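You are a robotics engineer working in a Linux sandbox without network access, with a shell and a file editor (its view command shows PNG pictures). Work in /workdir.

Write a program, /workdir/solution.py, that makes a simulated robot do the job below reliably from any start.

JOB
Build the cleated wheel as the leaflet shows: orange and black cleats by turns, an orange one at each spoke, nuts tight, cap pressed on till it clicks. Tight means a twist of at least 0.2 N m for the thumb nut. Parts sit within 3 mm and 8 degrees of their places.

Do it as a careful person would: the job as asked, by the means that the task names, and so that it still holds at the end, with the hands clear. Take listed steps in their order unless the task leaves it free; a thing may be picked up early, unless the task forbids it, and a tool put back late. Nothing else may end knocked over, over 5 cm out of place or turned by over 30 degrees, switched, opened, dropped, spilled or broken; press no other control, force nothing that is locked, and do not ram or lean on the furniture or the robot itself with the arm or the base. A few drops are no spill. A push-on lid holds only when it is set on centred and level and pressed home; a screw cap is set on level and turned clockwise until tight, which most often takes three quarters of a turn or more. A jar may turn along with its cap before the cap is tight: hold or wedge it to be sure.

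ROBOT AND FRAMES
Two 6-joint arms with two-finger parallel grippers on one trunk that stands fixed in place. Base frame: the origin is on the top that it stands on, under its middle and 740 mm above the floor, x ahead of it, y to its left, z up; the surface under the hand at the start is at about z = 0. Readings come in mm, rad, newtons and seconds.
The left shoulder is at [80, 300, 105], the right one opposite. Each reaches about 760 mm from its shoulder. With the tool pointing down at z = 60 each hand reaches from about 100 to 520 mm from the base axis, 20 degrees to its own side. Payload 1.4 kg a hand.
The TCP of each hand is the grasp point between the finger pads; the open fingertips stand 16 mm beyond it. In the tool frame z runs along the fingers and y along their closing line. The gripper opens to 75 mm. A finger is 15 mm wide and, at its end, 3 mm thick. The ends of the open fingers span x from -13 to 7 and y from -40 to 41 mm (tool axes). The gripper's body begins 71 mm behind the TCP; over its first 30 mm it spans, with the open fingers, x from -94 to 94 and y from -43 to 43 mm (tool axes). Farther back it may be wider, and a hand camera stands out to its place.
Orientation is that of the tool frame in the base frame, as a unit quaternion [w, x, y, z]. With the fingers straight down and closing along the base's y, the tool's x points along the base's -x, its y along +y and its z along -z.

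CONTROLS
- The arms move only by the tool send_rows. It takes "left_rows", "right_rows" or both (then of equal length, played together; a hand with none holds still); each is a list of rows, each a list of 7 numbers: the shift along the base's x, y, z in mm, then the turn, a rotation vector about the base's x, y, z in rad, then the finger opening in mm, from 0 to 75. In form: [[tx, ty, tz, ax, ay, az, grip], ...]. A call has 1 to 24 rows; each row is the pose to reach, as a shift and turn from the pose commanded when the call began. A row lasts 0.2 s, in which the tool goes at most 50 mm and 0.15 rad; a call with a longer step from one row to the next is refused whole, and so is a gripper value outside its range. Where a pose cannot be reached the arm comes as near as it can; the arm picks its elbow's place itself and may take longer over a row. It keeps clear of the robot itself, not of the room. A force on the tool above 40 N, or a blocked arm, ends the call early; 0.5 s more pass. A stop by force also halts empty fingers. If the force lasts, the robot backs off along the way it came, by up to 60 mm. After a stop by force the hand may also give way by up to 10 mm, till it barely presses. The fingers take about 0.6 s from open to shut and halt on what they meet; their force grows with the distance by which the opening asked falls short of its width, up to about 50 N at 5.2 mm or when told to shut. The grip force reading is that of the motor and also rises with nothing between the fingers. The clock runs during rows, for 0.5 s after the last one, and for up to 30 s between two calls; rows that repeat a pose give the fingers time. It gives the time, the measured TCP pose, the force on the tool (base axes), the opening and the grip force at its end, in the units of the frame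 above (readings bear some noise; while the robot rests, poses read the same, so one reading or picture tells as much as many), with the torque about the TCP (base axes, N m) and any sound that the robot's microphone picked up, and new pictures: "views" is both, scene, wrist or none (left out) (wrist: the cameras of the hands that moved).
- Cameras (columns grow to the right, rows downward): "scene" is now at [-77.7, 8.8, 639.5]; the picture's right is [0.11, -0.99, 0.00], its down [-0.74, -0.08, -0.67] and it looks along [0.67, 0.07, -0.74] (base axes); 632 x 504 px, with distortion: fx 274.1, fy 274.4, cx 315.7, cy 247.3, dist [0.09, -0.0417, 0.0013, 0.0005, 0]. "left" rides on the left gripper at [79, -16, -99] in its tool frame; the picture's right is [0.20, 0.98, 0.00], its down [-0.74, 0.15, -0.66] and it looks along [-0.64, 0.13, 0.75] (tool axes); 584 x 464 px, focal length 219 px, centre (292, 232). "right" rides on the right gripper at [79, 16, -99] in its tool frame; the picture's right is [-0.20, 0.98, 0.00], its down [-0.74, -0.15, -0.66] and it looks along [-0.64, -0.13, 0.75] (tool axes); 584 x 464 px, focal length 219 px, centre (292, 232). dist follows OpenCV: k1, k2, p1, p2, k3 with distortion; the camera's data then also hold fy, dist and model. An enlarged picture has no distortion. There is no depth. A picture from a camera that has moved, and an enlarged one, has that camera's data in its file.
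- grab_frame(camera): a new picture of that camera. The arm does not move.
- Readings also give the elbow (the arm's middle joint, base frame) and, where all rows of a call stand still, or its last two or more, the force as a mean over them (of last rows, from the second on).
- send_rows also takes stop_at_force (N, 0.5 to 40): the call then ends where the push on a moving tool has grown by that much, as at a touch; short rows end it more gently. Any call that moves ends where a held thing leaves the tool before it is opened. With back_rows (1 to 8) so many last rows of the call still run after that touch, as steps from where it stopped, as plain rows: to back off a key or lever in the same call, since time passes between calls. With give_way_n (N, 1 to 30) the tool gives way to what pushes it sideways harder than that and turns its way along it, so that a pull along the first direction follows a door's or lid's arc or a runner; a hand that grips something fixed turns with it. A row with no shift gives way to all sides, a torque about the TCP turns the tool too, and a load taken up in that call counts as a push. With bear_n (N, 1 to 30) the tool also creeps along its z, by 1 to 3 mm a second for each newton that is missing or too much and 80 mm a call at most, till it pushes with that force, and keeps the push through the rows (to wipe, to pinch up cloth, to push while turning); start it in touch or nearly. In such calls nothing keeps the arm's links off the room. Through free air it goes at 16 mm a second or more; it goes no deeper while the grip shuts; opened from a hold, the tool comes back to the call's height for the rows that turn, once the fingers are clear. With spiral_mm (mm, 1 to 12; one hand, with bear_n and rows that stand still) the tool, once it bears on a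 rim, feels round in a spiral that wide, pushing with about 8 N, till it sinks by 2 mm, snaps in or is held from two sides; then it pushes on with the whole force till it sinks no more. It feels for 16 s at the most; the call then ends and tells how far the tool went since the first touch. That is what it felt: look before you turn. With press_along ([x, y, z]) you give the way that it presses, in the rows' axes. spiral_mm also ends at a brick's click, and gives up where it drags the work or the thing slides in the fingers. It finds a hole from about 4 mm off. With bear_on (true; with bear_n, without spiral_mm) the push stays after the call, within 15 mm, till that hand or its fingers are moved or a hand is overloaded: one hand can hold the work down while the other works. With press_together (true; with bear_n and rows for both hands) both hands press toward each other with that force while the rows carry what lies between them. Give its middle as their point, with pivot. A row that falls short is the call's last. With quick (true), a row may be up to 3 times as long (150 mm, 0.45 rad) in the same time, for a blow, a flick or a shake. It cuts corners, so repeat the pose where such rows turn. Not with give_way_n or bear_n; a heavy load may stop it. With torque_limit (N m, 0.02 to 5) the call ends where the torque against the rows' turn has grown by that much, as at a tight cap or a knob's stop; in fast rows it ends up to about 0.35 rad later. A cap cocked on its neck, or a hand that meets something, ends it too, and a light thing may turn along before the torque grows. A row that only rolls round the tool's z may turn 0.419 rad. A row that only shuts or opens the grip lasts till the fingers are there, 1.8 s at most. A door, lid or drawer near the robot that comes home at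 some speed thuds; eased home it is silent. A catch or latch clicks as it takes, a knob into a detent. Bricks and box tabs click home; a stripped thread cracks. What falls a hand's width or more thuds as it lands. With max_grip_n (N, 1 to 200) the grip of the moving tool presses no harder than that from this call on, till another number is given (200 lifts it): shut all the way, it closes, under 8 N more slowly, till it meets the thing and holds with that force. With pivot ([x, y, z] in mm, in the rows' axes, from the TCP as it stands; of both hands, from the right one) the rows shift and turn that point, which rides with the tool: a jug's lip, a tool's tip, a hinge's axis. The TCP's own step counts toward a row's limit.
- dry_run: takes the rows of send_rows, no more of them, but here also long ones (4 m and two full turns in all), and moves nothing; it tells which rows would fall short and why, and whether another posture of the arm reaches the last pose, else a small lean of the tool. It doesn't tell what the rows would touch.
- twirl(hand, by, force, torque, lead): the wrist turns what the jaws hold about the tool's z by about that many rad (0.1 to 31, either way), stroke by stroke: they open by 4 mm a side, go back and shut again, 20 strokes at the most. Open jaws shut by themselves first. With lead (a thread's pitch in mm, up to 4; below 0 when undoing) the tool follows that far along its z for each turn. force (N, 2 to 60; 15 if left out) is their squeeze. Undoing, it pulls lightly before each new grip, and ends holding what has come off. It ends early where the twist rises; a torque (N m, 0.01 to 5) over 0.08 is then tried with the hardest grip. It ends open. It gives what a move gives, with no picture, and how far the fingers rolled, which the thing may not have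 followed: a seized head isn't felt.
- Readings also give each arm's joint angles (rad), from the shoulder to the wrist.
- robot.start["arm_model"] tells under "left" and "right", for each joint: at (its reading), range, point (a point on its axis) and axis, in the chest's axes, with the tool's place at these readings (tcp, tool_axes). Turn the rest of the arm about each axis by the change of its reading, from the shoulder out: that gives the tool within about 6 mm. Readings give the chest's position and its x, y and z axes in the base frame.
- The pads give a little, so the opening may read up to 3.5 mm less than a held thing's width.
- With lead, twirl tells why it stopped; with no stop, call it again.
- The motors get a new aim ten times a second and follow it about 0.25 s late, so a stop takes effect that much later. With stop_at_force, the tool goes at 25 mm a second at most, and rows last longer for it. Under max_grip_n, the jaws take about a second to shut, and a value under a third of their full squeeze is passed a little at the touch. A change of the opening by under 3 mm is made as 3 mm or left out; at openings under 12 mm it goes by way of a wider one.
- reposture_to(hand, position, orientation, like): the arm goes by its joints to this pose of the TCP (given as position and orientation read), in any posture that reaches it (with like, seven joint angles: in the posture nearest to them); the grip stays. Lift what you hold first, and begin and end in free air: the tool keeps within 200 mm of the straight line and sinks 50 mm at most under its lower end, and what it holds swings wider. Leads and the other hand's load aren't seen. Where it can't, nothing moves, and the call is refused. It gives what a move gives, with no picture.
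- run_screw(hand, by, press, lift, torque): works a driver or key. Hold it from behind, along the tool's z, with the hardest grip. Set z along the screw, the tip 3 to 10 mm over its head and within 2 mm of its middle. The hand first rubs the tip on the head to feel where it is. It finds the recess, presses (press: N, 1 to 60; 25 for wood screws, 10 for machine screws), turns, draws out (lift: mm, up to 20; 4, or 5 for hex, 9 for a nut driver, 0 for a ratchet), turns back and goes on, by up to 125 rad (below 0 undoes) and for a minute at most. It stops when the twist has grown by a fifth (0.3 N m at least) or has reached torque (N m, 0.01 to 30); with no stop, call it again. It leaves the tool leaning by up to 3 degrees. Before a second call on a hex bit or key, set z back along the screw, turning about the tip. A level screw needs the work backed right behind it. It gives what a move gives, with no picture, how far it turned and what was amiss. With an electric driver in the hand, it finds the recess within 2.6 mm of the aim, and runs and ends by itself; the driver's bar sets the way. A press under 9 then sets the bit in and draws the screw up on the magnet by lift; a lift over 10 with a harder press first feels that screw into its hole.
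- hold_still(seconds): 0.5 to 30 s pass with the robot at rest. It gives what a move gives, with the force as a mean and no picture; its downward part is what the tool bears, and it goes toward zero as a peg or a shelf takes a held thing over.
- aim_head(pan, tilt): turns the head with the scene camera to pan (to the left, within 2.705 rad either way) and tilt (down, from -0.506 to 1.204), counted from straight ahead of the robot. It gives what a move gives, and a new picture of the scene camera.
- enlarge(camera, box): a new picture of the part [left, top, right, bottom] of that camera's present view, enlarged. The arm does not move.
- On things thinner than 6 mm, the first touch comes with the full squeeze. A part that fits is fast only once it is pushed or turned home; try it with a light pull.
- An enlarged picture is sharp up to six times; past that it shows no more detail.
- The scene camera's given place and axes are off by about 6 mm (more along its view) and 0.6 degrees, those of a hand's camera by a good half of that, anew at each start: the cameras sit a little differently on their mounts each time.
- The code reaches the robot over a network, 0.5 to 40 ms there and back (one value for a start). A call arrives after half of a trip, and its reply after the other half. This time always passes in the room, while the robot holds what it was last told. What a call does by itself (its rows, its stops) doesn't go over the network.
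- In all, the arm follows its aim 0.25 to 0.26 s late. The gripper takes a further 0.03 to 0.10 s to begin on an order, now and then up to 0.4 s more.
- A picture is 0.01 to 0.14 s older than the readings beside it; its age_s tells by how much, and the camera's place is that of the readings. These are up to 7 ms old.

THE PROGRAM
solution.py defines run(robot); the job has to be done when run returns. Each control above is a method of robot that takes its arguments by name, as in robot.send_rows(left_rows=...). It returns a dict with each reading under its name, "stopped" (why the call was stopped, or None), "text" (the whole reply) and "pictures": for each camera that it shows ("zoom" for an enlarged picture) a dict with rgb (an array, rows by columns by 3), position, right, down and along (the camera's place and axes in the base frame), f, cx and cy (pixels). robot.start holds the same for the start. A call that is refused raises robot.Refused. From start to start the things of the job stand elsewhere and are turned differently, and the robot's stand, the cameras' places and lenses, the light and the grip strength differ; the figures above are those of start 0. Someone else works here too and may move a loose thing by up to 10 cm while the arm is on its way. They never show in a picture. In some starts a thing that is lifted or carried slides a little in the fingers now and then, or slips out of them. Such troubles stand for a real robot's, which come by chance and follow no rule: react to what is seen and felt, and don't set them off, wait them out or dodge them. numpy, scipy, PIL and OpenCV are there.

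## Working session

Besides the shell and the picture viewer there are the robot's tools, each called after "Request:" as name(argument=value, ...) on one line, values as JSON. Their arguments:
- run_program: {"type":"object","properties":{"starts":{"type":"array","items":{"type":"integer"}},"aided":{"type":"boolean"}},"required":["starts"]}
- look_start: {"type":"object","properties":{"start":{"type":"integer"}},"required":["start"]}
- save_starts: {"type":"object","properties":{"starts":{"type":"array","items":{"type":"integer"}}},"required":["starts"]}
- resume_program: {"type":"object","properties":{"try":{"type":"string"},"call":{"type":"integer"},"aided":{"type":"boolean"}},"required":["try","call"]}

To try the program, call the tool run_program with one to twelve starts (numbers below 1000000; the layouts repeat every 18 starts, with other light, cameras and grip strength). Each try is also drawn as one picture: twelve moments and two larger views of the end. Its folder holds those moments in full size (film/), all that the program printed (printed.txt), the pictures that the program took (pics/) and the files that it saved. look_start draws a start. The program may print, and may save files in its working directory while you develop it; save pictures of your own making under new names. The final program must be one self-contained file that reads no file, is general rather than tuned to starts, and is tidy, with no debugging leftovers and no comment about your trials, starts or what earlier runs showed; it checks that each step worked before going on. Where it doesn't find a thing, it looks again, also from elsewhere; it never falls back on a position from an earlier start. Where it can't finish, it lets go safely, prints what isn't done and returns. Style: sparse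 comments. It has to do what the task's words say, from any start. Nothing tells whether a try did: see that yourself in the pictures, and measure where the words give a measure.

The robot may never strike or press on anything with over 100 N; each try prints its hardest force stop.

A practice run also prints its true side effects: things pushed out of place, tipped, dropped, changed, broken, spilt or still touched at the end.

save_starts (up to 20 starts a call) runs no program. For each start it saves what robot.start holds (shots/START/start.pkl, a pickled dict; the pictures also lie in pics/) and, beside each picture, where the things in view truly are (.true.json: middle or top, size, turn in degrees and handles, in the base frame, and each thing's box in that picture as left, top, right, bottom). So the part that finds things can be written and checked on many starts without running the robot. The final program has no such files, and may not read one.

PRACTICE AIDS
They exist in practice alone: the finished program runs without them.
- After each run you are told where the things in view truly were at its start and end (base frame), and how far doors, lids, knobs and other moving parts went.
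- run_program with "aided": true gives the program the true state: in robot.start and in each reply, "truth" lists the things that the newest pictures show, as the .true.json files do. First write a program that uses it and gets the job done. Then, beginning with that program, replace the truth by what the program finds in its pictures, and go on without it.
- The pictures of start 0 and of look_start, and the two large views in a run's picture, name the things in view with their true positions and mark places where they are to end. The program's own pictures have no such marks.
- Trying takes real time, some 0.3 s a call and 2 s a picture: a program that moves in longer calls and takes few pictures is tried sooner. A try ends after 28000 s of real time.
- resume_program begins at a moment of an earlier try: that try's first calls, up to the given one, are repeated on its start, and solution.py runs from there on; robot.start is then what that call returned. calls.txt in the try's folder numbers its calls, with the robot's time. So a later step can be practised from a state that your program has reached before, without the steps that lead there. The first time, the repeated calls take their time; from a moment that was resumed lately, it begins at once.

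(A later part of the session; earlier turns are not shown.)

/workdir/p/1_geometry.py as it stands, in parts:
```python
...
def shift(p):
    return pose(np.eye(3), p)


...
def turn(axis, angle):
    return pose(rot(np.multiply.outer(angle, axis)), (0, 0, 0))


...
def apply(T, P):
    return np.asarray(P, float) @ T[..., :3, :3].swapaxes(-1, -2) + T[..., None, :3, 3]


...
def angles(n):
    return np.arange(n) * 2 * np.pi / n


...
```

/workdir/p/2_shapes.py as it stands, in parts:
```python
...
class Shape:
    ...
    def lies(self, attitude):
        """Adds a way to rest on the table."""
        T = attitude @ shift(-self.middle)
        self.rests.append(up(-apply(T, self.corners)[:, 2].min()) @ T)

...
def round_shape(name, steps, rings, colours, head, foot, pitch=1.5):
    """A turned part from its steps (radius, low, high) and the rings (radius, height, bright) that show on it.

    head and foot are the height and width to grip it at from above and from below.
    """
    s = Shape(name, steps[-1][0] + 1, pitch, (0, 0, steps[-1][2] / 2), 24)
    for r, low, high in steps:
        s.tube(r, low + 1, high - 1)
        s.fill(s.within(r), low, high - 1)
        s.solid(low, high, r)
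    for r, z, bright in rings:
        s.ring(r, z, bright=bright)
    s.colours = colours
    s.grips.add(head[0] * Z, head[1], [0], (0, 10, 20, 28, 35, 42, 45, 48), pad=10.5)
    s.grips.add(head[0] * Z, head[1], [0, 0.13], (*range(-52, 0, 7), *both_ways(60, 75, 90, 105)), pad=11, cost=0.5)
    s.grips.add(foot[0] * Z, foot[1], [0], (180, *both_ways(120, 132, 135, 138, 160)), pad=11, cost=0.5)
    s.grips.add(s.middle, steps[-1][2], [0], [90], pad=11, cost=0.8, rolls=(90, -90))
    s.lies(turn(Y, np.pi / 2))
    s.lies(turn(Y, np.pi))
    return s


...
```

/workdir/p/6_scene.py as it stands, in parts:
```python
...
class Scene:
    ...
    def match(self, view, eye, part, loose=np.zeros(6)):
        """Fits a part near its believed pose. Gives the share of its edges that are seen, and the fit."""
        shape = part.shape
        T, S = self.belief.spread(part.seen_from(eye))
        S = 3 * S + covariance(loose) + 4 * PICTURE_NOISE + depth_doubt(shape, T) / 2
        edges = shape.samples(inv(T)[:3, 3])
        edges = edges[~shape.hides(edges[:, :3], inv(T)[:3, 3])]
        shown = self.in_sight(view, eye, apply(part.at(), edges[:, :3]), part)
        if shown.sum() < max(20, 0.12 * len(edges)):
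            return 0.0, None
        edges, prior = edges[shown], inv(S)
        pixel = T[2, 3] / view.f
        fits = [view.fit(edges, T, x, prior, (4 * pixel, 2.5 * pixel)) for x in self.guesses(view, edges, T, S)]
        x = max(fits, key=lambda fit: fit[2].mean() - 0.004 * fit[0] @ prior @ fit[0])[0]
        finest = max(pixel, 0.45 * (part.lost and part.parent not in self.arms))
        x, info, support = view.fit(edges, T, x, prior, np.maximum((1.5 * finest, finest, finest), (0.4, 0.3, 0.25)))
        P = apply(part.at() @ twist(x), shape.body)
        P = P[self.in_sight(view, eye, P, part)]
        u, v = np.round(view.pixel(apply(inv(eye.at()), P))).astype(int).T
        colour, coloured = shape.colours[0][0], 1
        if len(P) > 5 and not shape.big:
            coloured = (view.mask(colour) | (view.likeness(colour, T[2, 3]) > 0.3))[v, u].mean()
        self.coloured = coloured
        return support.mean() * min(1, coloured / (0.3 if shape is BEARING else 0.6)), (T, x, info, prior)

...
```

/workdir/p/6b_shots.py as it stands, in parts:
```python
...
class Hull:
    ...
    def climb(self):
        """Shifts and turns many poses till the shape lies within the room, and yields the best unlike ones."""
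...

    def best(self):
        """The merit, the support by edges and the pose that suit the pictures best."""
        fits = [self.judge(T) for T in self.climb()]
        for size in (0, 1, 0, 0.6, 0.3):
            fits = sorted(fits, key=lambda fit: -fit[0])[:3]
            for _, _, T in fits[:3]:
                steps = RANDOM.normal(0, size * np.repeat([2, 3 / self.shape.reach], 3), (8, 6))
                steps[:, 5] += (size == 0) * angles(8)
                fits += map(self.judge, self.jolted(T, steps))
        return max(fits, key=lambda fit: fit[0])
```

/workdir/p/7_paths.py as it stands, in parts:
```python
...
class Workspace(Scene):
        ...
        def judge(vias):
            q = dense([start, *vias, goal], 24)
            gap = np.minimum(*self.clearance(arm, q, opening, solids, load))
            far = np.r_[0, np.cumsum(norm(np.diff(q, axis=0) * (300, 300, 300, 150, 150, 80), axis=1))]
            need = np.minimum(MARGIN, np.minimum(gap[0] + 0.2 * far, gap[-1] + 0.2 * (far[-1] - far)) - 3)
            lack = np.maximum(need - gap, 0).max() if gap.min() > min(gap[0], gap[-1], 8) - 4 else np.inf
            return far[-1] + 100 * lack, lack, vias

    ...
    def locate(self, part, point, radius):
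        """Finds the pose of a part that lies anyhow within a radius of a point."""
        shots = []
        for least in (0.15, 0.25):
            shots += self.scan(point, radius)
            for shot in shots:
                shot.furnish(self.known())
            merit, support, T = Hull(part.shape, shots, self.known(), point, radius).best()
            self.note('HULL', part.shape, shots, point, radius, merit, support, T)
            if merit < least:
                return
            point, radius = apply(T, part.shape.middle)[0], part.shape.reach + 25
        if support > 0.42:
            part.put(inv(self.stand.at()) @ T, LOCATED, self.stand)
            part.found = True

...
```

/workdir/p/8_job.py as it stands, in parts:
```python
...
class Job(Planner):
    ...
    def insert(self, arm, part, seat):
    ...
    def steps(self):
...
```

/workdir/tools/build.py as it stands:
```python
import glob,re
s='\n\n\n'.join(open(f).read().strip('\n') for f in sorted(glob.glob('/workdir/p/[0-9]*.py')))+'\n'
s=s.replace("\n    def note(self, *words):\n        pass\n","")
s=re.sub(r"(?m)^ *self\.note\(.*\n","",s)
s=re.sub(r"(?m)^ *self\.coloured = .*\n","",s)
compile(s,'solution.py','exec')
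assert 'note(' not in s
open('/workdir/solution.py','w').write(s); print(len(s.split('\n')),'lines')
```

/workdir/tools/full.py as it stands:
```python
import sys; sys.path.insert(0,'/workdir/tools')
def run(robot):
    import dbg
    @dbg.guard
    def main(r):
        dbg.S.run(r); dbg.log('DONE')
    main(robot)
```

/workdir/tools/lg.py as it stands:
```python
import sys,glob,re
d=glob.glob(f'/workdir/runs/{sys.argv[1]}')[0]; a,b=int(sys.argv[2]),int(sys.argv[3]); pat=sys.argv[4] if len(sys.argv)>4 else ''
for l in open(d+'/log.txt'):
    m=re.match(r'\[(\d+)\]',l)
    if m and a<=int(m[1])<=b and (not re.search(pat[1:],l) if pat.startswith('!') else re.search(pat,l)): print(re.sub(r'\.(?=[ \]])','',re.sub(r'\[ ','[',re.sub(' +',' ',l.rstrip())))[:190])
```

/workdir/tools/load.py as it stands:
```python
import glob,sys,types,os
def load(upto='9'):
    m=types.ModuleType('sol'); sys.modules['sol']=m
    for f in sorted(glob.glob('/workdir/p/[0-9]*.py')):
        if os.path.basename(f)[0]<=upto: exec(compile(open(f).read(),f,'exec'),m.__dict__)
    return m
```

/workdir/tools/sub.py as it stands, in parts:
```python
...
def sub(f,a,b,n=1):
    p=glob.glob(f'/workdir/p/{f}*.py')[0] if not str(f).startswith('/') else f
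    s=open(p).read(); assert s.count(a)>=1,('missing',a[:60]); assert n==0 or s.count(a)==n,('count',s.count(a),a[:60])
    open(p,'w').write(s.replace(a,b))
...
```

```bash
cd /workdir && cat p/4_belief.py p/5_arm.py; cat tools/t1.py tools/off.py tools/ev.sh tools/sub.py
```

```text
# ---------------------------------------------------------------- what is believed

def covariance(sigma):
    """sigma holds a deviation for each axis, or independent deviations as rows."""
    rows = np.diag(sigma) if np.ndim(sigma) == 1 else sigma
    return rows.T @ rows


class Belief:
    """The state and covariance of the Kalman filter. Poses are functions of the state."""

    def __init__(self):
        self.x, self.P = np.zeros(0), np.zeros((0, 0))

    def add(self, sigma):
        block = slice(len(self.x), len(self.x) + len(sigma))
        self.x, self.P = np.pad(self.x, (0, len(sigma))), np.pad(self.P, (0, len(sigma)))
        self.blur(block, sigma)
        return block

    def blur(self, block, sigma):
        self.P[block, block] += covariance(sigma)

    def fade(self, block, keep, sigma):
        self.x[block] *= keep
        self.P[block] *= keep
        self.P[:, block] *= keep
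        self.blur(block, np.sqrt(1 - keep ** 2) * np.array(sigma))

    def slope(self, function):
        T = function(self.x + 1e-5 * np.eye(len(self.x) + 1, len(self.x), -1))
        return T[0], untwist(inv(T[0]) @ T[1:]).T / 1e-5

    def spread(self, function):
        T, J = self.slope(function)
        return T, J @ self.P @ J.T

    def update(self, function, measured, noise, extra=0):
        before = self.x
        for _ in range(3):
            T, J = self.slope(function)
            gain = solve(J @ self.P @ J.T + noise, J @ self.P).T
            self.x = before + gain @ (untwist(inv(T) @ measured) + extra + J @ (self.x - before))
        rest = np.eye(len(before)) - gain @ J
        self.P = rest @ self.P @ rest.T + gain @ noise @ gain.T


class Frame:
    """An uncertain pose, in the base frame or riding on a parent."""

    def __init__(self, belief, T, sigma, parent=None):
        self.belief, self.block = belief, belief.add(sigma)
        self.local, self.parent = T, parent

    def at(self, x=None):
        x = self.belief.x if x is None else x
        T = self.local @ twist(x[..., self.block])
        return self.parent.at(x) @ T if self.parent else T

    def seen_from(self, other):
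        return lambda x=None: inv(other.at(x)) @ self.at(x)

    def blur(self, sigma):
        self.belief.blur(self.block, sigma)

    def put(self, T, sigma, parent=None):
        self.local, self.parent = T, parent
        self.belief.fade(self.block, 0, sigma)

    def attach(self, parent, sigma, symmetry=np.eye(4)):
        belief = self.belief
        self.local, J = belief.slope(lambda x: self.seen_from(parent)(x) @ symmetry)
        self.parent = parent
        belief.x[self.block] = 0
        belief.P[self.block] = J @ belief.P
        belief.P[:, self.block] = belief.P @ J.T
        self.blur(sigma)


class Part(Frame):
    def __init__(self, belief, shape):
        super().__init__(belief, np.eye(4), np.zeros(6))
        self.shape, self.seat = shape, None
        self.found = self.lost = self.done = False

    def lose(self):
        self.put(self.at(), np.zeros(6))
        self.found, self.lost, self.seat = False, True, None

    def in_own_axes(self, sigma):
        return np.diag(sigma) @ np.kron(np.eye(2), self.at()[:3, :3])

    def lay(self, T, sigma):
        """Like put, with the deviations in the base's axes."""
        self.put(T, np.zeros(6))
        self.blur(self.in_own_axes(sigma))

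    def middle(self):
        return apply(self.at(), self.shape.middle)[0]


class Eye(Frame):
    def __init__(self, robot, belief, name, sigma, arm=None):
        self.robot, self.name = robot, name
        self.first = View(robot.start['pictures'][name])
        super().__init__(belief, inv(arm.aim) @ self.first.given if arm else self.first.given, sigma, arm)

    def whole(self):
        return View(self.robot.grab_frame(camera=self.name)['pictures'][self.name], self.first.gain)

    def zoom(self, point, radius):
        full = self.first
        P = apply(inv(self.at()), point)
        uv = cv2.projectPoints(P, np.zeros(3), np.zeros(3), full.lens, full.distortion)[0].ravel()
        half = full.size / 2 * np.clip(2 * radius * full.f * norm(P) / P[0, 2] ** 2 / full.size[1], 1 / 6, 1)
        uv = np.clip(uv, half, full.size - half)
        reply = self.robot.enlarge(camera=self.name, box=[int(v) for v in np.round([*(uv - half), *(uv + half)])])
        return View(reply['pictures']['zoom'], full.gain)
# ---------------------------------------------------------------- the arms

LOW = np.array([-2.583, -1.536, 0.035, -1.536, 0.035, -2.059])
HIGH = np.array([3.019, 2.059, 3.054, 1.536, 3.107, 2.059])
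STIFFNESS = np.array([80, 80, 80, 10, 10, 10]) * 1000.0
FRICTION = np.array([6.5, 9, 8.5, 6, 7, 6]) / 1000
BACKLASH = 0.002
BEND = np.array([0, 7, 5, 7, 3, 0]) / 1000  # by which a level link hangs lower than its joint reads
SLACK = [0.6] * 3 + [0.0025] * 3
TCP_FROM_WRIST = np.array([44, 0, 166.3])
FINGER_BALLS = np.array([(3.5, 1.5, 13.5, 2.5), (-3.5, 1.5, 13.5, 2.5), (3, 2.5, 2, 3), (-6, 2.5, 2, 3), (-15, 2.5, 2, 3),
                         (1, 4, -14, 4.5), (-13, 4, -14, 4.5), (-27, 4, -14, 4.5), (-2, 8, -33, 8), (-22, 8, -33, 8),
                         (-41, 8, -33, 8), (-6, 12, -55, 13), (-28, 12, -55, 13), (-50, 12, -55, 13)])
HAND_BALLS = np.vstack([lattice((-78, -45, -12), (-27, 0, 27), [-87], [17]),
                        [(-44, 0, -125, 38), (-44, 0, -170, 38), (20, 0, -125, 14), (45, 0, -118, 14), (84, 0, -106, 30)]])
WRIST_BALLS = np.array([(74, 0, 70, 40), (30, 0, 30, 36)])
FOREARM_BALLS = np.array([(245, 0, 60, 50), *lattice((196, 147, 98), [0], [55], [42]), (45, 0, 40, 52), (0, 0, 0, 52)])
UPPER_ARM_BALLS = lattice([0], [0], (211, 158, 106, 53), [42])
SHOULDER_RADIUS = 66


class Arm:
    """An arm with soft joints. Its angles and poses are the true ones, as far as the belief knows them."""

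    def __init__(self, robot, belief, name):
        self.robot, self.belief, self.name = robot, belief, name
        self.sign = 1 if name == 'right' else -1
        self.base = np.array([60, -300 * self.sign, 105])
        self.mount = Frame(belief, shift(self.base) @ turn(Y, -0.015), [15, 15, 15, 0.005, 0.008, 0.012])
        self.offsets, self.bends = belief.add([0, 0.012, 0.01, 0.045, 0.035, 0.06]), belief.add(0.6 * BEND)
        self.slack = belief.add(SLACK)
        self.reply, self.q, self.play, self.snapped = {}, None, 0.0, False
        self.read(robot.start)
        self.aim = self.as_read(self.q)
        self.sag, self.opening, self.held, self.mishaps = np.zeros(6), 75.0, None, []
        self.eye = Eye(robot, belief, name, [3.5] * 3 + [0.005] * 3, self)
        belief.update(self.at, self.aim, covariance([2, 2, 2, 1, 1, 1]))

    def chain(self, q, mount=None):
        """The frames of the six joints, each turning about its own axis in axes(), and of the tool."""
        steps = [(0, 0, 0), (20, 0, 0), (0, 0, 264), (245, 0, 60), (74, 0, 0), (0, 0, 0)]
        turns = np.moveaxis(q - np.array([0, 0, 1, 0, 1, 0]) * np.pi / 2, -1, 0)
        links = [shift(step) @ turn(axis, angle) for step, axis, angle in zip(steps, self.axes(), turns)]
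        links[0] = (self.mount.at() if mount is None else mount) @ links[0]
        return list(itertools.accumulate(links + [turn(Y, np.pi / 2) @ shift(TCP_FROM_WRIST)], np.matmul))

    def as_read(self, q):
        return self.chain(q, shift(self.base))[-1]

    def axes(self):
        return [Z * self.sign, Y, Y, Y, -Z * self.sign, X * self.sign]

    def solve(self, T, mount=None):
        """The joint angles for tool poses and the room left to the joints' ends, below zero where out of reach."""
        T = inv(self.mount.at() if mount is None else mount) @ T
        x, y, z = np.moveaxis(T[..., :3, 3] - T[..., :3, :3] @ TCP_FROM_WRIST, -1, 0)
        azimuth = np.arctan2(y, x)
        M = turn(Z, -azimuth) @ T @ turn(Y, -np.pi / 2)
        pitch = np.arctan2(-M[..., 2, 0], M[..., 0, 0])
        yaw, roll = np.arcsin(np.clip(M[..., 1, 0], -1, 1)), np.arctan2(-M[..., 1, 2], M[..., 1, 1])
        r, h = np.hypot(x, y) - 20 - 74 * np.cos(pitch), z + 74 * np.sin(pitch)
        upper, fore, span = 264, np.hypot(245, 60), np.clip(np.hypot(r, h), 20, 516)
        shoulder = np.arctan2(r, h) - np.arccos((upper ** 2 + span ** 2 - fore ** 2) / (2 * upper * span))
        bend = np.arccos((span ** 2 - upper ** 2 - fore ** 2) / (2 * upper * fore))
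        elbow = bend + np.arctan2(60, 245)
        q = np.stack([azimuth * self.sign, shoulder, elbow, pitch - shoulder - elbow + np.pi / 2,
                      np.pi / 2 - yaw * self.sign, roll * self.sign], -1)
        as_read = q - self.error(q, self.belief.x)
        return q, np.minimum(np.minimum(as_read - LOW, HIGH - as_read).min(-1), bend - 0.3)

    def reach(self, T):
        """The joint angles for a tool pose, leaned or else shifted outward by as little as the joints' ends allow."""
        outward = unit((T[:3, 3] - self.base) * (1, 1, 0))
        for shifts in ([0], np.arange(5, 150, 10)):
            out, lean = lattice(shifts, np.arange(0, 1.2, 0.03)).T
            R = rot(np.outer(lean, np.cross(outward, Z))) @ T[:3, :3]
            q, room = self.solve(pose(R, T[:3, 3] + np.outer(out, outward)))
            if room.max() > 0.012:
                return q[np.argmax(room > 0.012)]
        raise Trouble(f'the {self.name} arm cannot reach')

    def dread(self, q):
        """How near the postures are to those at which something went wrong."""
        return sum((np.exp(-6 * ((q - bad) ** 2).sum(-1)) for bad in self.mishaps), np.zeros(len(q)))

    def error(self, q, x):
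        """By how much the true joint angles exceed their readings."""
        lever = np.concatenate([0 * q[..., :1], np.sin(np.cumsum(q[..., 1:4], -1)), np.cos(q[..., 4:])], -1)
        return x[..., self.offsets] + (BEND + x[..., self.bends]) * lever

    def joints(self, x=None):
        return self.q + self.error(self.q, self.belief.x if x is None else x) - np.eye(6)[0] * self.play * BACKLASH

    def at(self, x=None):
        x = self.belief.x if x is None else x
        return self.chain(self.joints(x), self.mount.at(x))[-1] @ twist(x[..., self.slack])

    def balls(self, q, opening):
        """Centres and radii of balls that cover the fingers, the hand, the wrist, the forearm and, last, the upper arm."""
        frames = self.chain(q)
        finger = FINGER_BALLS[:, :3] + np.multiply.outer(opening, Y / 2)[..., None, :]
        centres = [apply(frames[-1], P) for P in (finger, finger * (1, -1, 1), HAND_BALLS[:, :3])]
        links = [WRIST_BALLS, FOREARM_BALLS, UPPER_ARM_BALLS]
        centres += [apply(frame, balls[:, :3]) for frame, balls in zip(frames[3:0:-1], links)]
        return np.concatenate(centres, -2), np.vstack([FINGER_BALLS, FINGER_BALLS, HAND_BALLS, *links])[:, 3]

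    def fingers(self):
        gap = self.reading('opening') / 2
        return [pose(np.array([X, Z, side * Y]).T, side * gap * Y) for side in (1, -1)]

    def reading(self, name):
        return np.array(self.reply[f'{self.name}_{name}'], float)

    def read(self, reply):
        self.reply.update({key: value for key, value in reply.items() if key != 'pictures'})
        self.snapped |= 'snap' in reply['text']
        rounded = self.as_read(np.delete(self.reading('joint angles'), 2))
        q = self.solve(pose(rounded[:3, :3], self.reading('position')), shift(self.base))[0]
        if self.q is not None:
            self.play = np.clip(self.play + (q - self.q)[0] / BACKLASH, -1, 1)
            self.belief.fade(self.slack, 0.985 * np.exp(-norm(q - self.q)), SLACK)
        self.q = q

    def rows(self, poses):
        turns = rotvec(poses[:, :3, :3] @ self.aim[:3, :3].T)
        for last, this in zip(turns, turns[1:]):
            if norm(this - last) > np.pi:
                this -= 2 * np.pi * unit(this)
        return {f'{self.name}_rows': np.c_[(poses - self.aim)[:, :3, 3], turns, [self.opening] * len(poses)].tolist()}

    def send(self, poses, **options):
        path = [self.aim]
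        for T in poses:
            last = path[-1]
            step, swing = (T - last)[:3, 3], rotvec(T[:3, :3] @ last[:3, :3].T)
            pieces = int(max(norm(step) / 48, norm(swing) / (0.4 if options.get('quick') else 0.125))) + 1
            path += [pose(rot(swing * k) @ last[:3, :3], last[:3, 3] + step * k) for k in np.arange(1, pieces + 1) / pieces]
        for first in range(1, len(path), 20):
            part = np.array(path[first:first + 20])
            reply = self.robot.send_rows(**self.rows(part), **options)
            self.read(reply)
            self.aim = part[-1]
            why = reply['stopped'] or ', '.join(words for words in ('out of reach', 'leant on something') if words in reply['text'])
            if why:
                self.resume()
                raise Trouble(f'the {self.name} arm stopped: {why}')

    def yielding(self, q, force, moment=(0, 0, 0)):
        """How far the joints give under a force and moment on the TCP."""
        frames = self.chain(q)
        return np.array([(F[:3, :3] @ axis) @ (np.cross((frames[-1] - F)[:3, 3], force) + 1000 * np.array(moment))
                         for F, axis in zip(frames, self.axes())]) / STIFFNESS

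    def droop(self, q, push=0):
        return self.sag + self.yielding(q, Z * ((self.held.shape.weight if self.held else 0) - push))

    def resume(self):
        """After a stop the robot has changed the commanded pose; this makes it a known one again."""
        self.aim = self.as_read(self.q - self.yielding(self.q, self.reading('contact_force'), self.reading('moment')))
        for rise in (0, 20, 50):
            q = self.reach(up(rise) @ self.at())
            aim = self.as_read(q - self.error(q, self.belief.x) + self.sag)
            quaternion = np.roll(Rotation.from_matrix(aim[:3, :3]).as_quat(), 1)
            with contextlib.suppress(self.robot.Refused):
                self.read(self.robot.reposture_to(hand=self.name, position=aim[:3, 3].tolist(), orientation=quaternion.tolist(),
                                                  like=self.reading('joint angles').tolist()))
                self.aim = aim
                return

    def commands(self, waypoints, speed=200, push=0, rate=0.55):
        """The poses to ask for on a way through joint waypoints, leading each joint by its friction."""
        start = self.joints()
        q = dense([start, *waypoints], 12)
        T = self.chain(q)[-1]
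        steps = untwist(inv(T[:-1]) @ T[1:])
        rows = np.r_[0, np.cumsum(5 * np.maximum(norm(steps[:, :3], axis=1) / speed, norm(steps[:, 3:], axis=1) / rate) + 1e-9)]
        n = np.arange(int(rows[-1]) + 3)
        pace = np.cumsum(np.minimum(np.minimum(n, n[::-1]) + 1, 3))
        q = np.array([np.interp(pace / pace[-1] * rows[-1], rows, joint) for joint in q.T]).T
        way = np.clip(np.diff(q, axis=0, prepend=[start]) / 1e-4, -1, 1)
        return self.as_read(np.clip(q - self.error(q, self.belief.x) + self.droop(q[-1], push) + FRICTION * way, LOW, HIGH))

    def rehearse(self, waypoints):
        """What the robot has to say against a way."""
        poses = self.commands(waypoints)
        try:
            return self.robot.dry_run(**self.rows(poses[np.linspace(0, len(poses) - 1, 24).astype(int)]))['text']
        except self.robot.Refused:
            return 'would fall short'

    def may_take(self, T):
        return 'no clear posture' not in self.rehearse([self.reach(T)])

    def follow(self, waypoints, speed=200, push=None, rate=0.55):
        """Moves through joint waypoints. push is a downward force, where the tool is in touch."""
        self.send(self.commands(waypoints, speed, push or 0, rate), quick=rate > 0.6)
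        if push is None:
            self.sag = np.clip(self.sag + 0.12 * np.clip(waypoints[-1] - self.joints(), -0.02, 0.02), -0.06, 0.06)

    def glide(self, T, speed=80, push=None):
        """Moves the tool to a pose in a straight line."""
        here = self.at()
        way = untwist(inv(here) @ T)
        shares = np.linspace(0, 1, int(norm(way[:3]) / 10) + 2)[1:]
        unslack = inv(twist(self.belief.x[self.slack]))
        self.follow([self.reach(here @ twist(share * way) @ unslack) for share in shares], speed, push)

    def creep(self, T, point, tolerance):
        """Edges the tool toward a pose till a point of it is within the tolerance sideways.

        Every command lands a little off, so each joint is led up to its breakaway in small steps.
        """
        unslack = inv(twist(self.belief.x[self.slack]))
        lead = np.zeros(6)
        for _ in range(8):
            here = self.at()
            gap = (apply(T, point) - apply(here, point))[0]
            if norm(gap[:2]) < tolerance and abs(gap[2]) < 2.5:
                break
            step = self.solve(shift(gap * (1, 1, abs(gap[2]) > 2)) @ here @ unslack)[0] - self.joints()
            way = np.sign(step) * (abs(step) > tolerance / 600)
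            lead = np.where(lead * way > 0, lead + 0.15 * way, 0.45 * way)
            self.send([self.as_read(self.q + self.droop(self.q) + 0.6 * step + lead * FRICTION)])

    def relax(self):
        way = untwist(inv(self.aim) @ self.as_read(self.q + self.sag))
        self.send(self.aim @ twist(np.outer(np.linspace(0.2, 1, 5), way)))

    def holding(self):
        return self.held.seen_from(self)()

    def carry(self, T, speed=80, push=None):
        self.glide(T @ inv(self.holding()), speed, push)

    def grip(self, opening, force=200):
        self.opening = float(np.clip(opening, 0, 75))
        self.send([self.aim] * 3, max_grip_n=force)
import sys; sys.path.insert(0,'/workdir/tools')
from off import *
from multiprocessing import Pool
def one(n):
    j,shots,t,i,point=get(n); out=[n]; t0=time.time()
    cs=lambda p:np.array([x['centre'] for x in t if x['name']==NAME[p.shape.name]])
    for p in j.cleats[2:]:
        if p.found and (p.parent is not j.rack or norm(cs(p)-p.middle(),axis=1).min()>5): p.lose()
    poses=[]
    for p in j.cleats:
        if p.found: continue
        known=[(q.shape,q.at()) for q in j.parts if q.found]
        for s in shots: s.depth=np.minimum(s.robot_depth,s.cast(S.placed(known+j.body()),0))
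        m,sup,T=S.Hull(p.shape,shots,known,point,115).best()
        p.put(T,np.zeros(6)); p.found=m>.25 and sup>.43
        out.append(f"{p.shape.name[0]} {m:.2f}({sup:.2f}) e{norm(cs(p)-p.middle(),axis=1).min():.0f}")
        poses.append((p.shape,T,(0,255,0) if p.found else (255,0,255)))
    for p in j.cleats[2:]:
        if p.found and p.lost:
            others=[q for q in j.cleats if q.lost and q is not p and q.found]
            for q in others: q.found=False
            out.append(f"G{j.picking(p,p.at(),5).min():.1f}")
            for q in others: q.found=True
    miss=[(x['name'][0],int(norm(x['centre']-point))) for x in t if 'cleat' in x['name'] and 'hold' not in x['name'] and min(norm(p.middle()-x['centre']) for p in j.cleats if p.found)>6]
    ims=[draw(s,poses) for s in shots]; grid(ims,len(ims),1,f'/workdir/tmp/prep/{n}.jpg')
    return ' | '.join(out)+f' missed {miss} {time.time()-t0:.0f}s'
if __name__=='__main__':
    with Pool(2) as p:
        for r in p.imap(one,sys.argv[1:] or ALL): print(r,flush=True)
import sys,time; sys.path.insert(0,'/workdir/tools')
from cases import *
from scipy import ndimage
from numpy.linalg import norm,inv
NAME={'orange cleat':'tall cleat','black cleat':'low cleat'}
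def get(name):
    j,shots,t,i,point=restore(f'/workdir/tmp/prep/{name}.pkl')
    for s in shots: s.view.rgb=s.view.rgb.astype('f4'); s.view.tone=np.sqrt(s.view.rgb+10)*10
    d=np.array([min((np.array(x['centre'])-p.middle() for x in t if x['name']==NAME[p.shape.name]),key=norm) for p in j.cleats if p.parent is j.rack])
    off=np.median(d,0)
    for x in t: x['centre']=np.array(x['centre'])-off
    return j,shots,t,i,point
ALL=[os.path.basename(f)[:-4] for f in sorted(glob.glob('/workdir/tmp/prep/*.pkl'))]
def draw(shot,poses,base=None):
    im=np.ascontiguousarray(np.clip(shot.view.rgb*1.3 if base is None else np.dstack([base*255]*3),0,255).astype('u1'))
    for shape,T,col in poses:
        eye=(inv(T)@shot.camera)[:3,3]; e=shape.samples(eye); e=e[~shape.hides(e[:,:3],eye)]
        for p in shot.view.pixel(S.apply(inv(shot.camera)@T,e[:,:3])): cv2.circle(im,tuple(int(v) for v in np.clip(np.round(p*16),-1e6,1e6)),14,col,-1,cv2.LINE_AA,4)
    return im
#!/bin/bash
# events of runs
for d in /workdir/runs/$1*; do echo "== $(basename $d)"; python3 /workdir/tools/lg.py $(basename $d) ${2:-0} 99999 'DROPPED|FOUND|TROUBLE|CHECKP|KNOCK|LOCATE.*False|SETDOWN|REFUSED|send_rows|reposture|RIM|DONE|Traceb' | sed -E 's/\[([0-9]+)\] CHECKPOINT.*/. \1/; s/(RIM|SETDOWN).*/\1/; s/send_rows .*\(row/(row/; s/; the commanded.*//' | sed -E 's/ cleat//; s/.*heard: .*//; s/False.*/F/; s/.*TROUBLE dropped//' | grep . | uniq -f1 -c | sed -E 's/^ *1 //; s/^ +/x/' | cut -c1-110 | tr '\n' ';' | cut -c1-${3:-1500}; echo; done
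import glob
def sub(f,a,b,n=1):
    p=glob.glob(f'/workdir/p/{f}*.py')[0] if not str(f).startswith('/') else f
    s=open(p).read(); assert s.count(a)>=1,('missing',a[:60]); assert n==0 or s.count(a)==n,('count',s.count(a),a[:60])
    open(p,'w').write(s.replace(a,b))
def between(f,a,b,new):
    p=glob.glob(f'/workdir/p/{f}*.py')[0] if not str(f).startswith('/') else f
    s=open(p).read(); i=s.index(a); j=s.index(b,i+1) if b else len(s)
    open(p,'w').write(s[:i]+new+s[j:])
```

```bash
cd /workdir && python3 tools/lg.py 058_start16 1195 1232 | cut -c1-220 | head -70; cat tools/dbg.py | head -80
```

```text
[1198] grip right (0,) 14.7 54.1
[1198] PICK 16.0 [7.63 7.63 7.69] 14.7
[1199] move right 6 [373 -146 93] err [2 0.1 -1 ] [-0 12 -12 5 -1 -2] F [-0.3 -0.5 -1.8]
[1200] match#746 right thumb nut sup 0.70 col 0.87 n 96 chi 1.0 [0.1 -0 2.1 18.9 8.1 -17.5]
[1200] match#747 right thumb nut loose sup 0.69 col 0.84 n 96 chi 0.4 [0.1 0.1 1.8 24.3 9.1 -51.2]
[1200] SETDOWN [[0.0, -0.87, 0.5, 213.75], [0.0, 0.5, 0.87, 97.17], [-1.0, 0.0, 0.0, 12.8]]
[1203] move right 3 [210 90 71] err [-1.8 0.7 -0 ] [7 9 -18 23 6 8] F [0.2 -0.6 -0.5]
[1204] match#748 right thumb nut sup 0.60 col 0.92 n 96 chi 2.1 [-0.4 0.6 -2.7 -3.2 -3.2 0.3]
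[1204] match#749 right thumb nut loose sup 0.59 col 0.88 n 96 chi 0.8 [1.4 -0.2 1.7 -41 -20.4 -27.3]
[1205] move right 5 [210 90 31] err [-0.4 -1.1 -3.9] [-1 8 2 -1 -5 -6] F [-0.5 1.3 -0.2]
[1206] match#750 right thumb nut sup 0.59 col 0.90 n 97 chi 0.8 [-0.4 0.4 -2.1 0.4 0.5 0.8]
[1206] match#751 right thumb nut loose sup 0.63 col 0.90 n 97 chi 1.0 [0.5 -0.5 3 -33.5 36 -57.7]
[1207] move right 1 [211 90 18] err [0.1 3.1 3.6] [2 -1 -12 6 1 4] F [0.9 0.2 0.1]
[1208] grip right (np.float64(25.7),) 25.6 0.1
[1209] move right 5 [210 92 70] err [1.3 0.7 -0.3] [-3 3 -2 -3 -4 -6] F [1 0 0.1]
[1211] move right 2 [291 -362 290] err [-0.3 4.4 -0.7] [25 -17 18 -12 11 9] F [-0.6 1 -0.3]
[1214] PLAN thumb nut 4.12 left 7 48.0 [0 0 50]
[1216] move left 1 [227 121 71] err [-0.1 2.2 -1.5] [-8 3 3 1 4 -7] F [-0.4 0.4 0.2]
[1217] match#752 left thumb nut sup 0.65 col 1.00 n 136 chi 1.6 [2.9 -2.9 3.6 15.2 31.8 -2.6]
[1217] match#753 left thumb nut loose sup 0.65 col 1.00 n 136 chi 0.4 [1.8 -3.2 4 -2.6 1.4 -1 ]
[1218] move left 4 [232 122 40] err [-1.8 -0.3 0.1] [4 -4 4 2 3 7] F [0.1 0.6 0.1]
[1219] match#754 left thumb nut sup 0.61 col 1.00 n 135 chi 1.8 [1.6 -0.1 0.3 -10.9 14.2 -3.5]
[1219] match#755 left thumb nut loose sup 0.61 col 1.00 n 135 chi 0.5 [1.7 -0.2 0.3 -19.6 11.9 -1.9]
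[1220] move left 3 [232 123 19] err [-0.3 -1.1 8 ] [2 -22 -9 31 -6 6] F [-0.1 0.1 8.6]
[1221] match#756 left thumb nut sup 0.66 col 1.00 n 135 chi 2.8 [-1.2 -0.6 0.7 -13.8 -18.8 -2.4]
[1230] grip left (0,) 0.0 40.6
[1230] PICK 26.0 [62.53 63.92 65.31] 0.0
[1230] TROUBLE missed the thumb nut
[1231] grip left (np.float64(10.0),) 9.9 0.1
[1232] move left 6 [236 118 88] err [1.3 0.3 1.6] [-4 -5 0 -3 -6 -7] F [0.6 0.1 -0.3]
"""dev hooks: logging, overlays, checkpoints"""
import sys,time,pickle,os,traceback
sys.path.insert(0,'/workdir/tools')
from load import load
S=load()
import numpy as np,cv2
np.set_printoptions(precision=2,suppress=True,linewidth=200)
K=np.array([1,1,1,1e3,1e3,1e3])
class St: n=0; pic=0; truth=[]; t0=time.process_time(); last=None; rows=[]; m=[]
def log(*a):
    with open('log.txt','a') as f: print(f'[{St.n}]',*a,file=f)
class Rob:
    def __init__(s,r): s.r=r; s.start=r.start; s.Refused=r.Refused
    def __getattr__(s,name):
        f=getattr(s.r,name)
        def call(**k):
            St.n+=1
            r=f(**k)
            if r.get('truth'): St.truth=r['truth']
            x=[l for l in r['text'].split('\n') if l and not l.startswith(('left_','right_','time_s','chest','head pan','stops so far')) and 'joints allow' not in l and 'of its own' not in l]
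            if x and name not in('enlarge','grab_frame') and 'every row' not in x[0]: log(name,x,r.get('stopped'))
            return r
        return call
def wrap(cls,name,after=None,before=None):
    f=getattr(cls,name)
    def g(s,*a,**k):
        if before: before(s,*a,**k)
        r=f(s,*a,**k)
        if after: after(s,r,*a,**k)
        return r
    setattr(cls,name,g)
def fit_after(v,r,edges,T,x,prior,w): St.last=(edges,T@S.twist(r[0]),r[2])
wrap(S.View,'fit',fit_after)
def overlay(view,tag):
    edges,T,sup=St.last
    im=view.rgb.clip(0,255).astype('u1').copy()
    for p,a in zip(view.pixel(S.apply(T,edges[:,:3])),sup):
        cv2.circle(im,tuple(int(v) for v in np.clip(np.round(p*16),-1e6,1e6)),16,(0,255,0) if a>.3 else (255,0,255),-1,cv2.LINE_AA,4)
    os.makedirs('ov',exist_ok=True); St.pic+=1
    cv2.imwrite(f'ov/{St.pic:03d}.jpg',im[...,::-1],[1,88])
def xyz(T): return np.r_[T[:3,3],np.degrees(np.arctan2(T[1,0],T[0,0])),np.degrees(np.arccos(min(1,T[2,2])))].round(1)
def match_after(s,r,view,eye,part,loose=None):
    if r[1] is None: log('  match',eye.name,part.shape.name,'hidden'); return
    overlay(view,''); T,x,info,prior=r[1]
    St.m.append(dict(k=St.pic,n=St.n,eye=eye.name,name=part.shape.name,T=T,x=x,info=info,f=view.f,c=view.centre,given=view.given,gain=view.gain,cam=eye.at(),held=isinstance(part.parent,S.Arm),sup=r[0],q={a.name:(a.q,a.play) for a in s.arms},fingers=[a.at()@F for a in s.arms for F in a.fingers()]))
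    log(f'  match#{St.pic}',eye.name,part.shape.name,'loose'*(loose is not None),f'sup {r[0]:.2f} col {s.coloured:.2f} n {len(St.last[0])} chi {x@prior@x:.1f}',(x*K).round(1))
wrap(S.Scene,'match',match_after)
def fing_after(s,r,arm,view): overlay(view,''); log(f'fingers#{St.pic}',arm.name,St.last[2].mean().round(2),s.belief.x[arm.eye.block]*K)
wrap(S.Scene,'measure_fingers',fing_after)
wrap(S.Scene,'find',lambda s,r,part,eye,view:log('find',part.shape.name,eye.name,r,xyz(part.at())))
def follow_before(s,w,*a,**k): St.q0=s.joints(); St.sag=s.sag.copy()
def follow_after(s,r,w,speed=200,push=None,**k):
    free=push is None
    T=s.chain(np.array(w[-1]))[-1]; A=s.chain(s.joints())[-1]
    St.rows.append((St.n,s.name,St.q0,np.array(w),s.joints(),s.solve(s.aim)[0],s.q,St.sag,free,s.reading('contact_force'),s.reading('moment')))
    log('  move',s.name,len(w),T[:3,3].round(0),'err',(A-T)[:3,3].round(1),((s.joints()-w[-1])*1e3).round(0),'F',s.reading('contact_force'))
wrap(S.Arm,'follow',follow_after,follow_before)
SH={v.name:v for v in vars(S).values() if isinstance(v,S.Shape)}
def save(job,name):
    class P(pickle.Pickler):
        def persistent_id(s,o):
            if isinstance(o,S.Shape): return o.name
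            if isinstance(o,Rob): return 'ROB'
    for e in [job.head]+[a.eye for a in job.arms]:
        v=e.first; v.rgb=v.tone=None; v.blurs={}; v.maps={}; v.masks={}
    os.makedirs('ck',exist_ok=True)
    with open(f'ck/{St.n}.pkl','wb') as f: P(f).dump((job,St.n))
    log('CHECKPOINT',name,St.n,f'cpu {time.process_time()-St.t0:.0f}')
def restore(path,rob):
    class U(pickle.Unpickler):
        def persistent_load(s,i): return rob if i=='ROB' else SH[i]
    job,St.n=U(open(path,'rb')).load(); return job
def guard(f):
    def run(robot):
        try: f(Rob(robot))
        except Exception: log(traceback.format_exc()); print(traceback.format_exc()[-250:])
        pickle.dump(St.rows,open('rows.pkl','wb')); pickle.dump(St.m,open('m.pkl','wb')); log(f'cpu {time.process_time()-St.t0:.0f}')
    return run
S.Arm.note=S.Job.note=lambda s,*a:log(*a)
wrap(S.Arm,'grip',lambda s,r,*a,**k:log('  grip',s.name,a,s.reading('opening'),s.reading('grip_force')))
```

```bash
cd /workdir && python3 - <<'E'
import sys; sys.path.insert(0,'tools')
from sub import *
sub('6_',"0.45 * (part.lost and part.parent not in self.arms))","0.45 * (part.parent not in self.arms and (part.lost or shape.turns > 3)))")
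sub(2,"    s.lies(turn(Y, np.pi / 2))\n","    s.lies(turn(Y, np.pi / 2 - np.arctan2(steps[-1][0] - steps[0][0], steps[-1][1])))\n")
sub('6b','''    def best(self):
        """The merit, the support by edges and the pose that suit the pictures best."""
        fits = [self.judge(T) for T in self.climb()]
''','''    def best(self, hints=()):
        """The merit, the support by edges and the pose that suit the pictures best."""
        shape, fits = self.shape, [self.judge(T) for T in (*self.climb(), *hints)]
        place = apply(max(fits, key=lambda fit: fit[0])[2], shape.middle)[0] * (1, 1, 0)
        fits += [self.judge(shift(place) @ turn(Z, yaw) @ rest) for rest in shape.rests for yaw in angles(12)]
''')
sub(7,'''        shots = []
        for least in (0.15, 0.25):''','''        shots, hints = [], []
        for least in (0.15, 0.25):''')
sub(7,"point, radius).best()","point, radius).best(hints)")
sub(7,"point, radius = apply(T, part.shape.middle)[0], part.shape.reach + 25","point, radius, hints = apply(T, part.shape.middle)[0], part.shape.reach + 25, [T]")
E
sed -n 80,120p tools/dbg.py; python3 tools/build.py && cp solution.py safe_059.py && cp tools/full.py solution.py; df -h /workdir | tail -1; du -sh runs
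```

```text
wrap(S.Arm,'grip',lambda s,r,*a,**k:log('  grip',s.name,a,s.reading('opening'),s.reading('grip_force')))
def hull(job,shape,shots,point,radius,merit,support,T):
    from numpy.linalg import inv
    ims=[]
    for shot in shots[-5:]:
        im=np.ascontiguousarray(np.clip(shot.view.rgb*1.2,0,255).astype('u1'))
        eye=(inv(T)@shot.camera)[:3,3]; e=shape.samples(eye); e=e[~shape.hides(e[:,:3],eye)]
        for p in shot.view.pixel(S.apply(inv(shot.camera)@T,e[:,:3])): cv2.circle(im,tuple(int(v) for v in np.clip(np.round(p*16),-1e6,1e6)),16,(0,255,0),-1,cv2.LINE_AA,4)
        ims.append(cv2.resize(im,(292,232),interpolation=cv2.INTER_AREA))
    os.makedirs('hull',exist_ok=True); cv2.imwrite(f'hull/{St.n}.jpg',np.hstack(ims)[...,::-1])
    log('HULL',shape.name,len(shots),point.round(),radius,f'merit {merit:.2f} sup {support:.2f}',S.apply(T,shape.middle)[0].round())
S.Job.note=lambda s,*a:save(s,'') if a[0]=='CK' else hull(s,*a[1:]) if a[0]=='HULL' else log(*a)

wrap(S.Workspace,'locate',lambda s,r,part,p,radius:log('LOCATE',part.shape.name,p.round(),part.found,part.middle().round(1),part.at()[:3,2].round(2)))
def rest(job):
    """goes on from a checkpoint"""
    for parts,seats in job.steps():
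        done=[p for p in parts if p.seat]
        for p in parts: p.done=bool(p.seat)
        seats=[s for s in seats if not any(np.allclose(s.local,p.seat.local) for p in done)]
        while seats:
            part,seat=job.install([p for p in parts if not p.done],seats); seats.remove(seat); part.done=True; job.note('CK')
2053 lines
/dev/vda        252G  5.5G   76G   7% /
3.8G	runs
```

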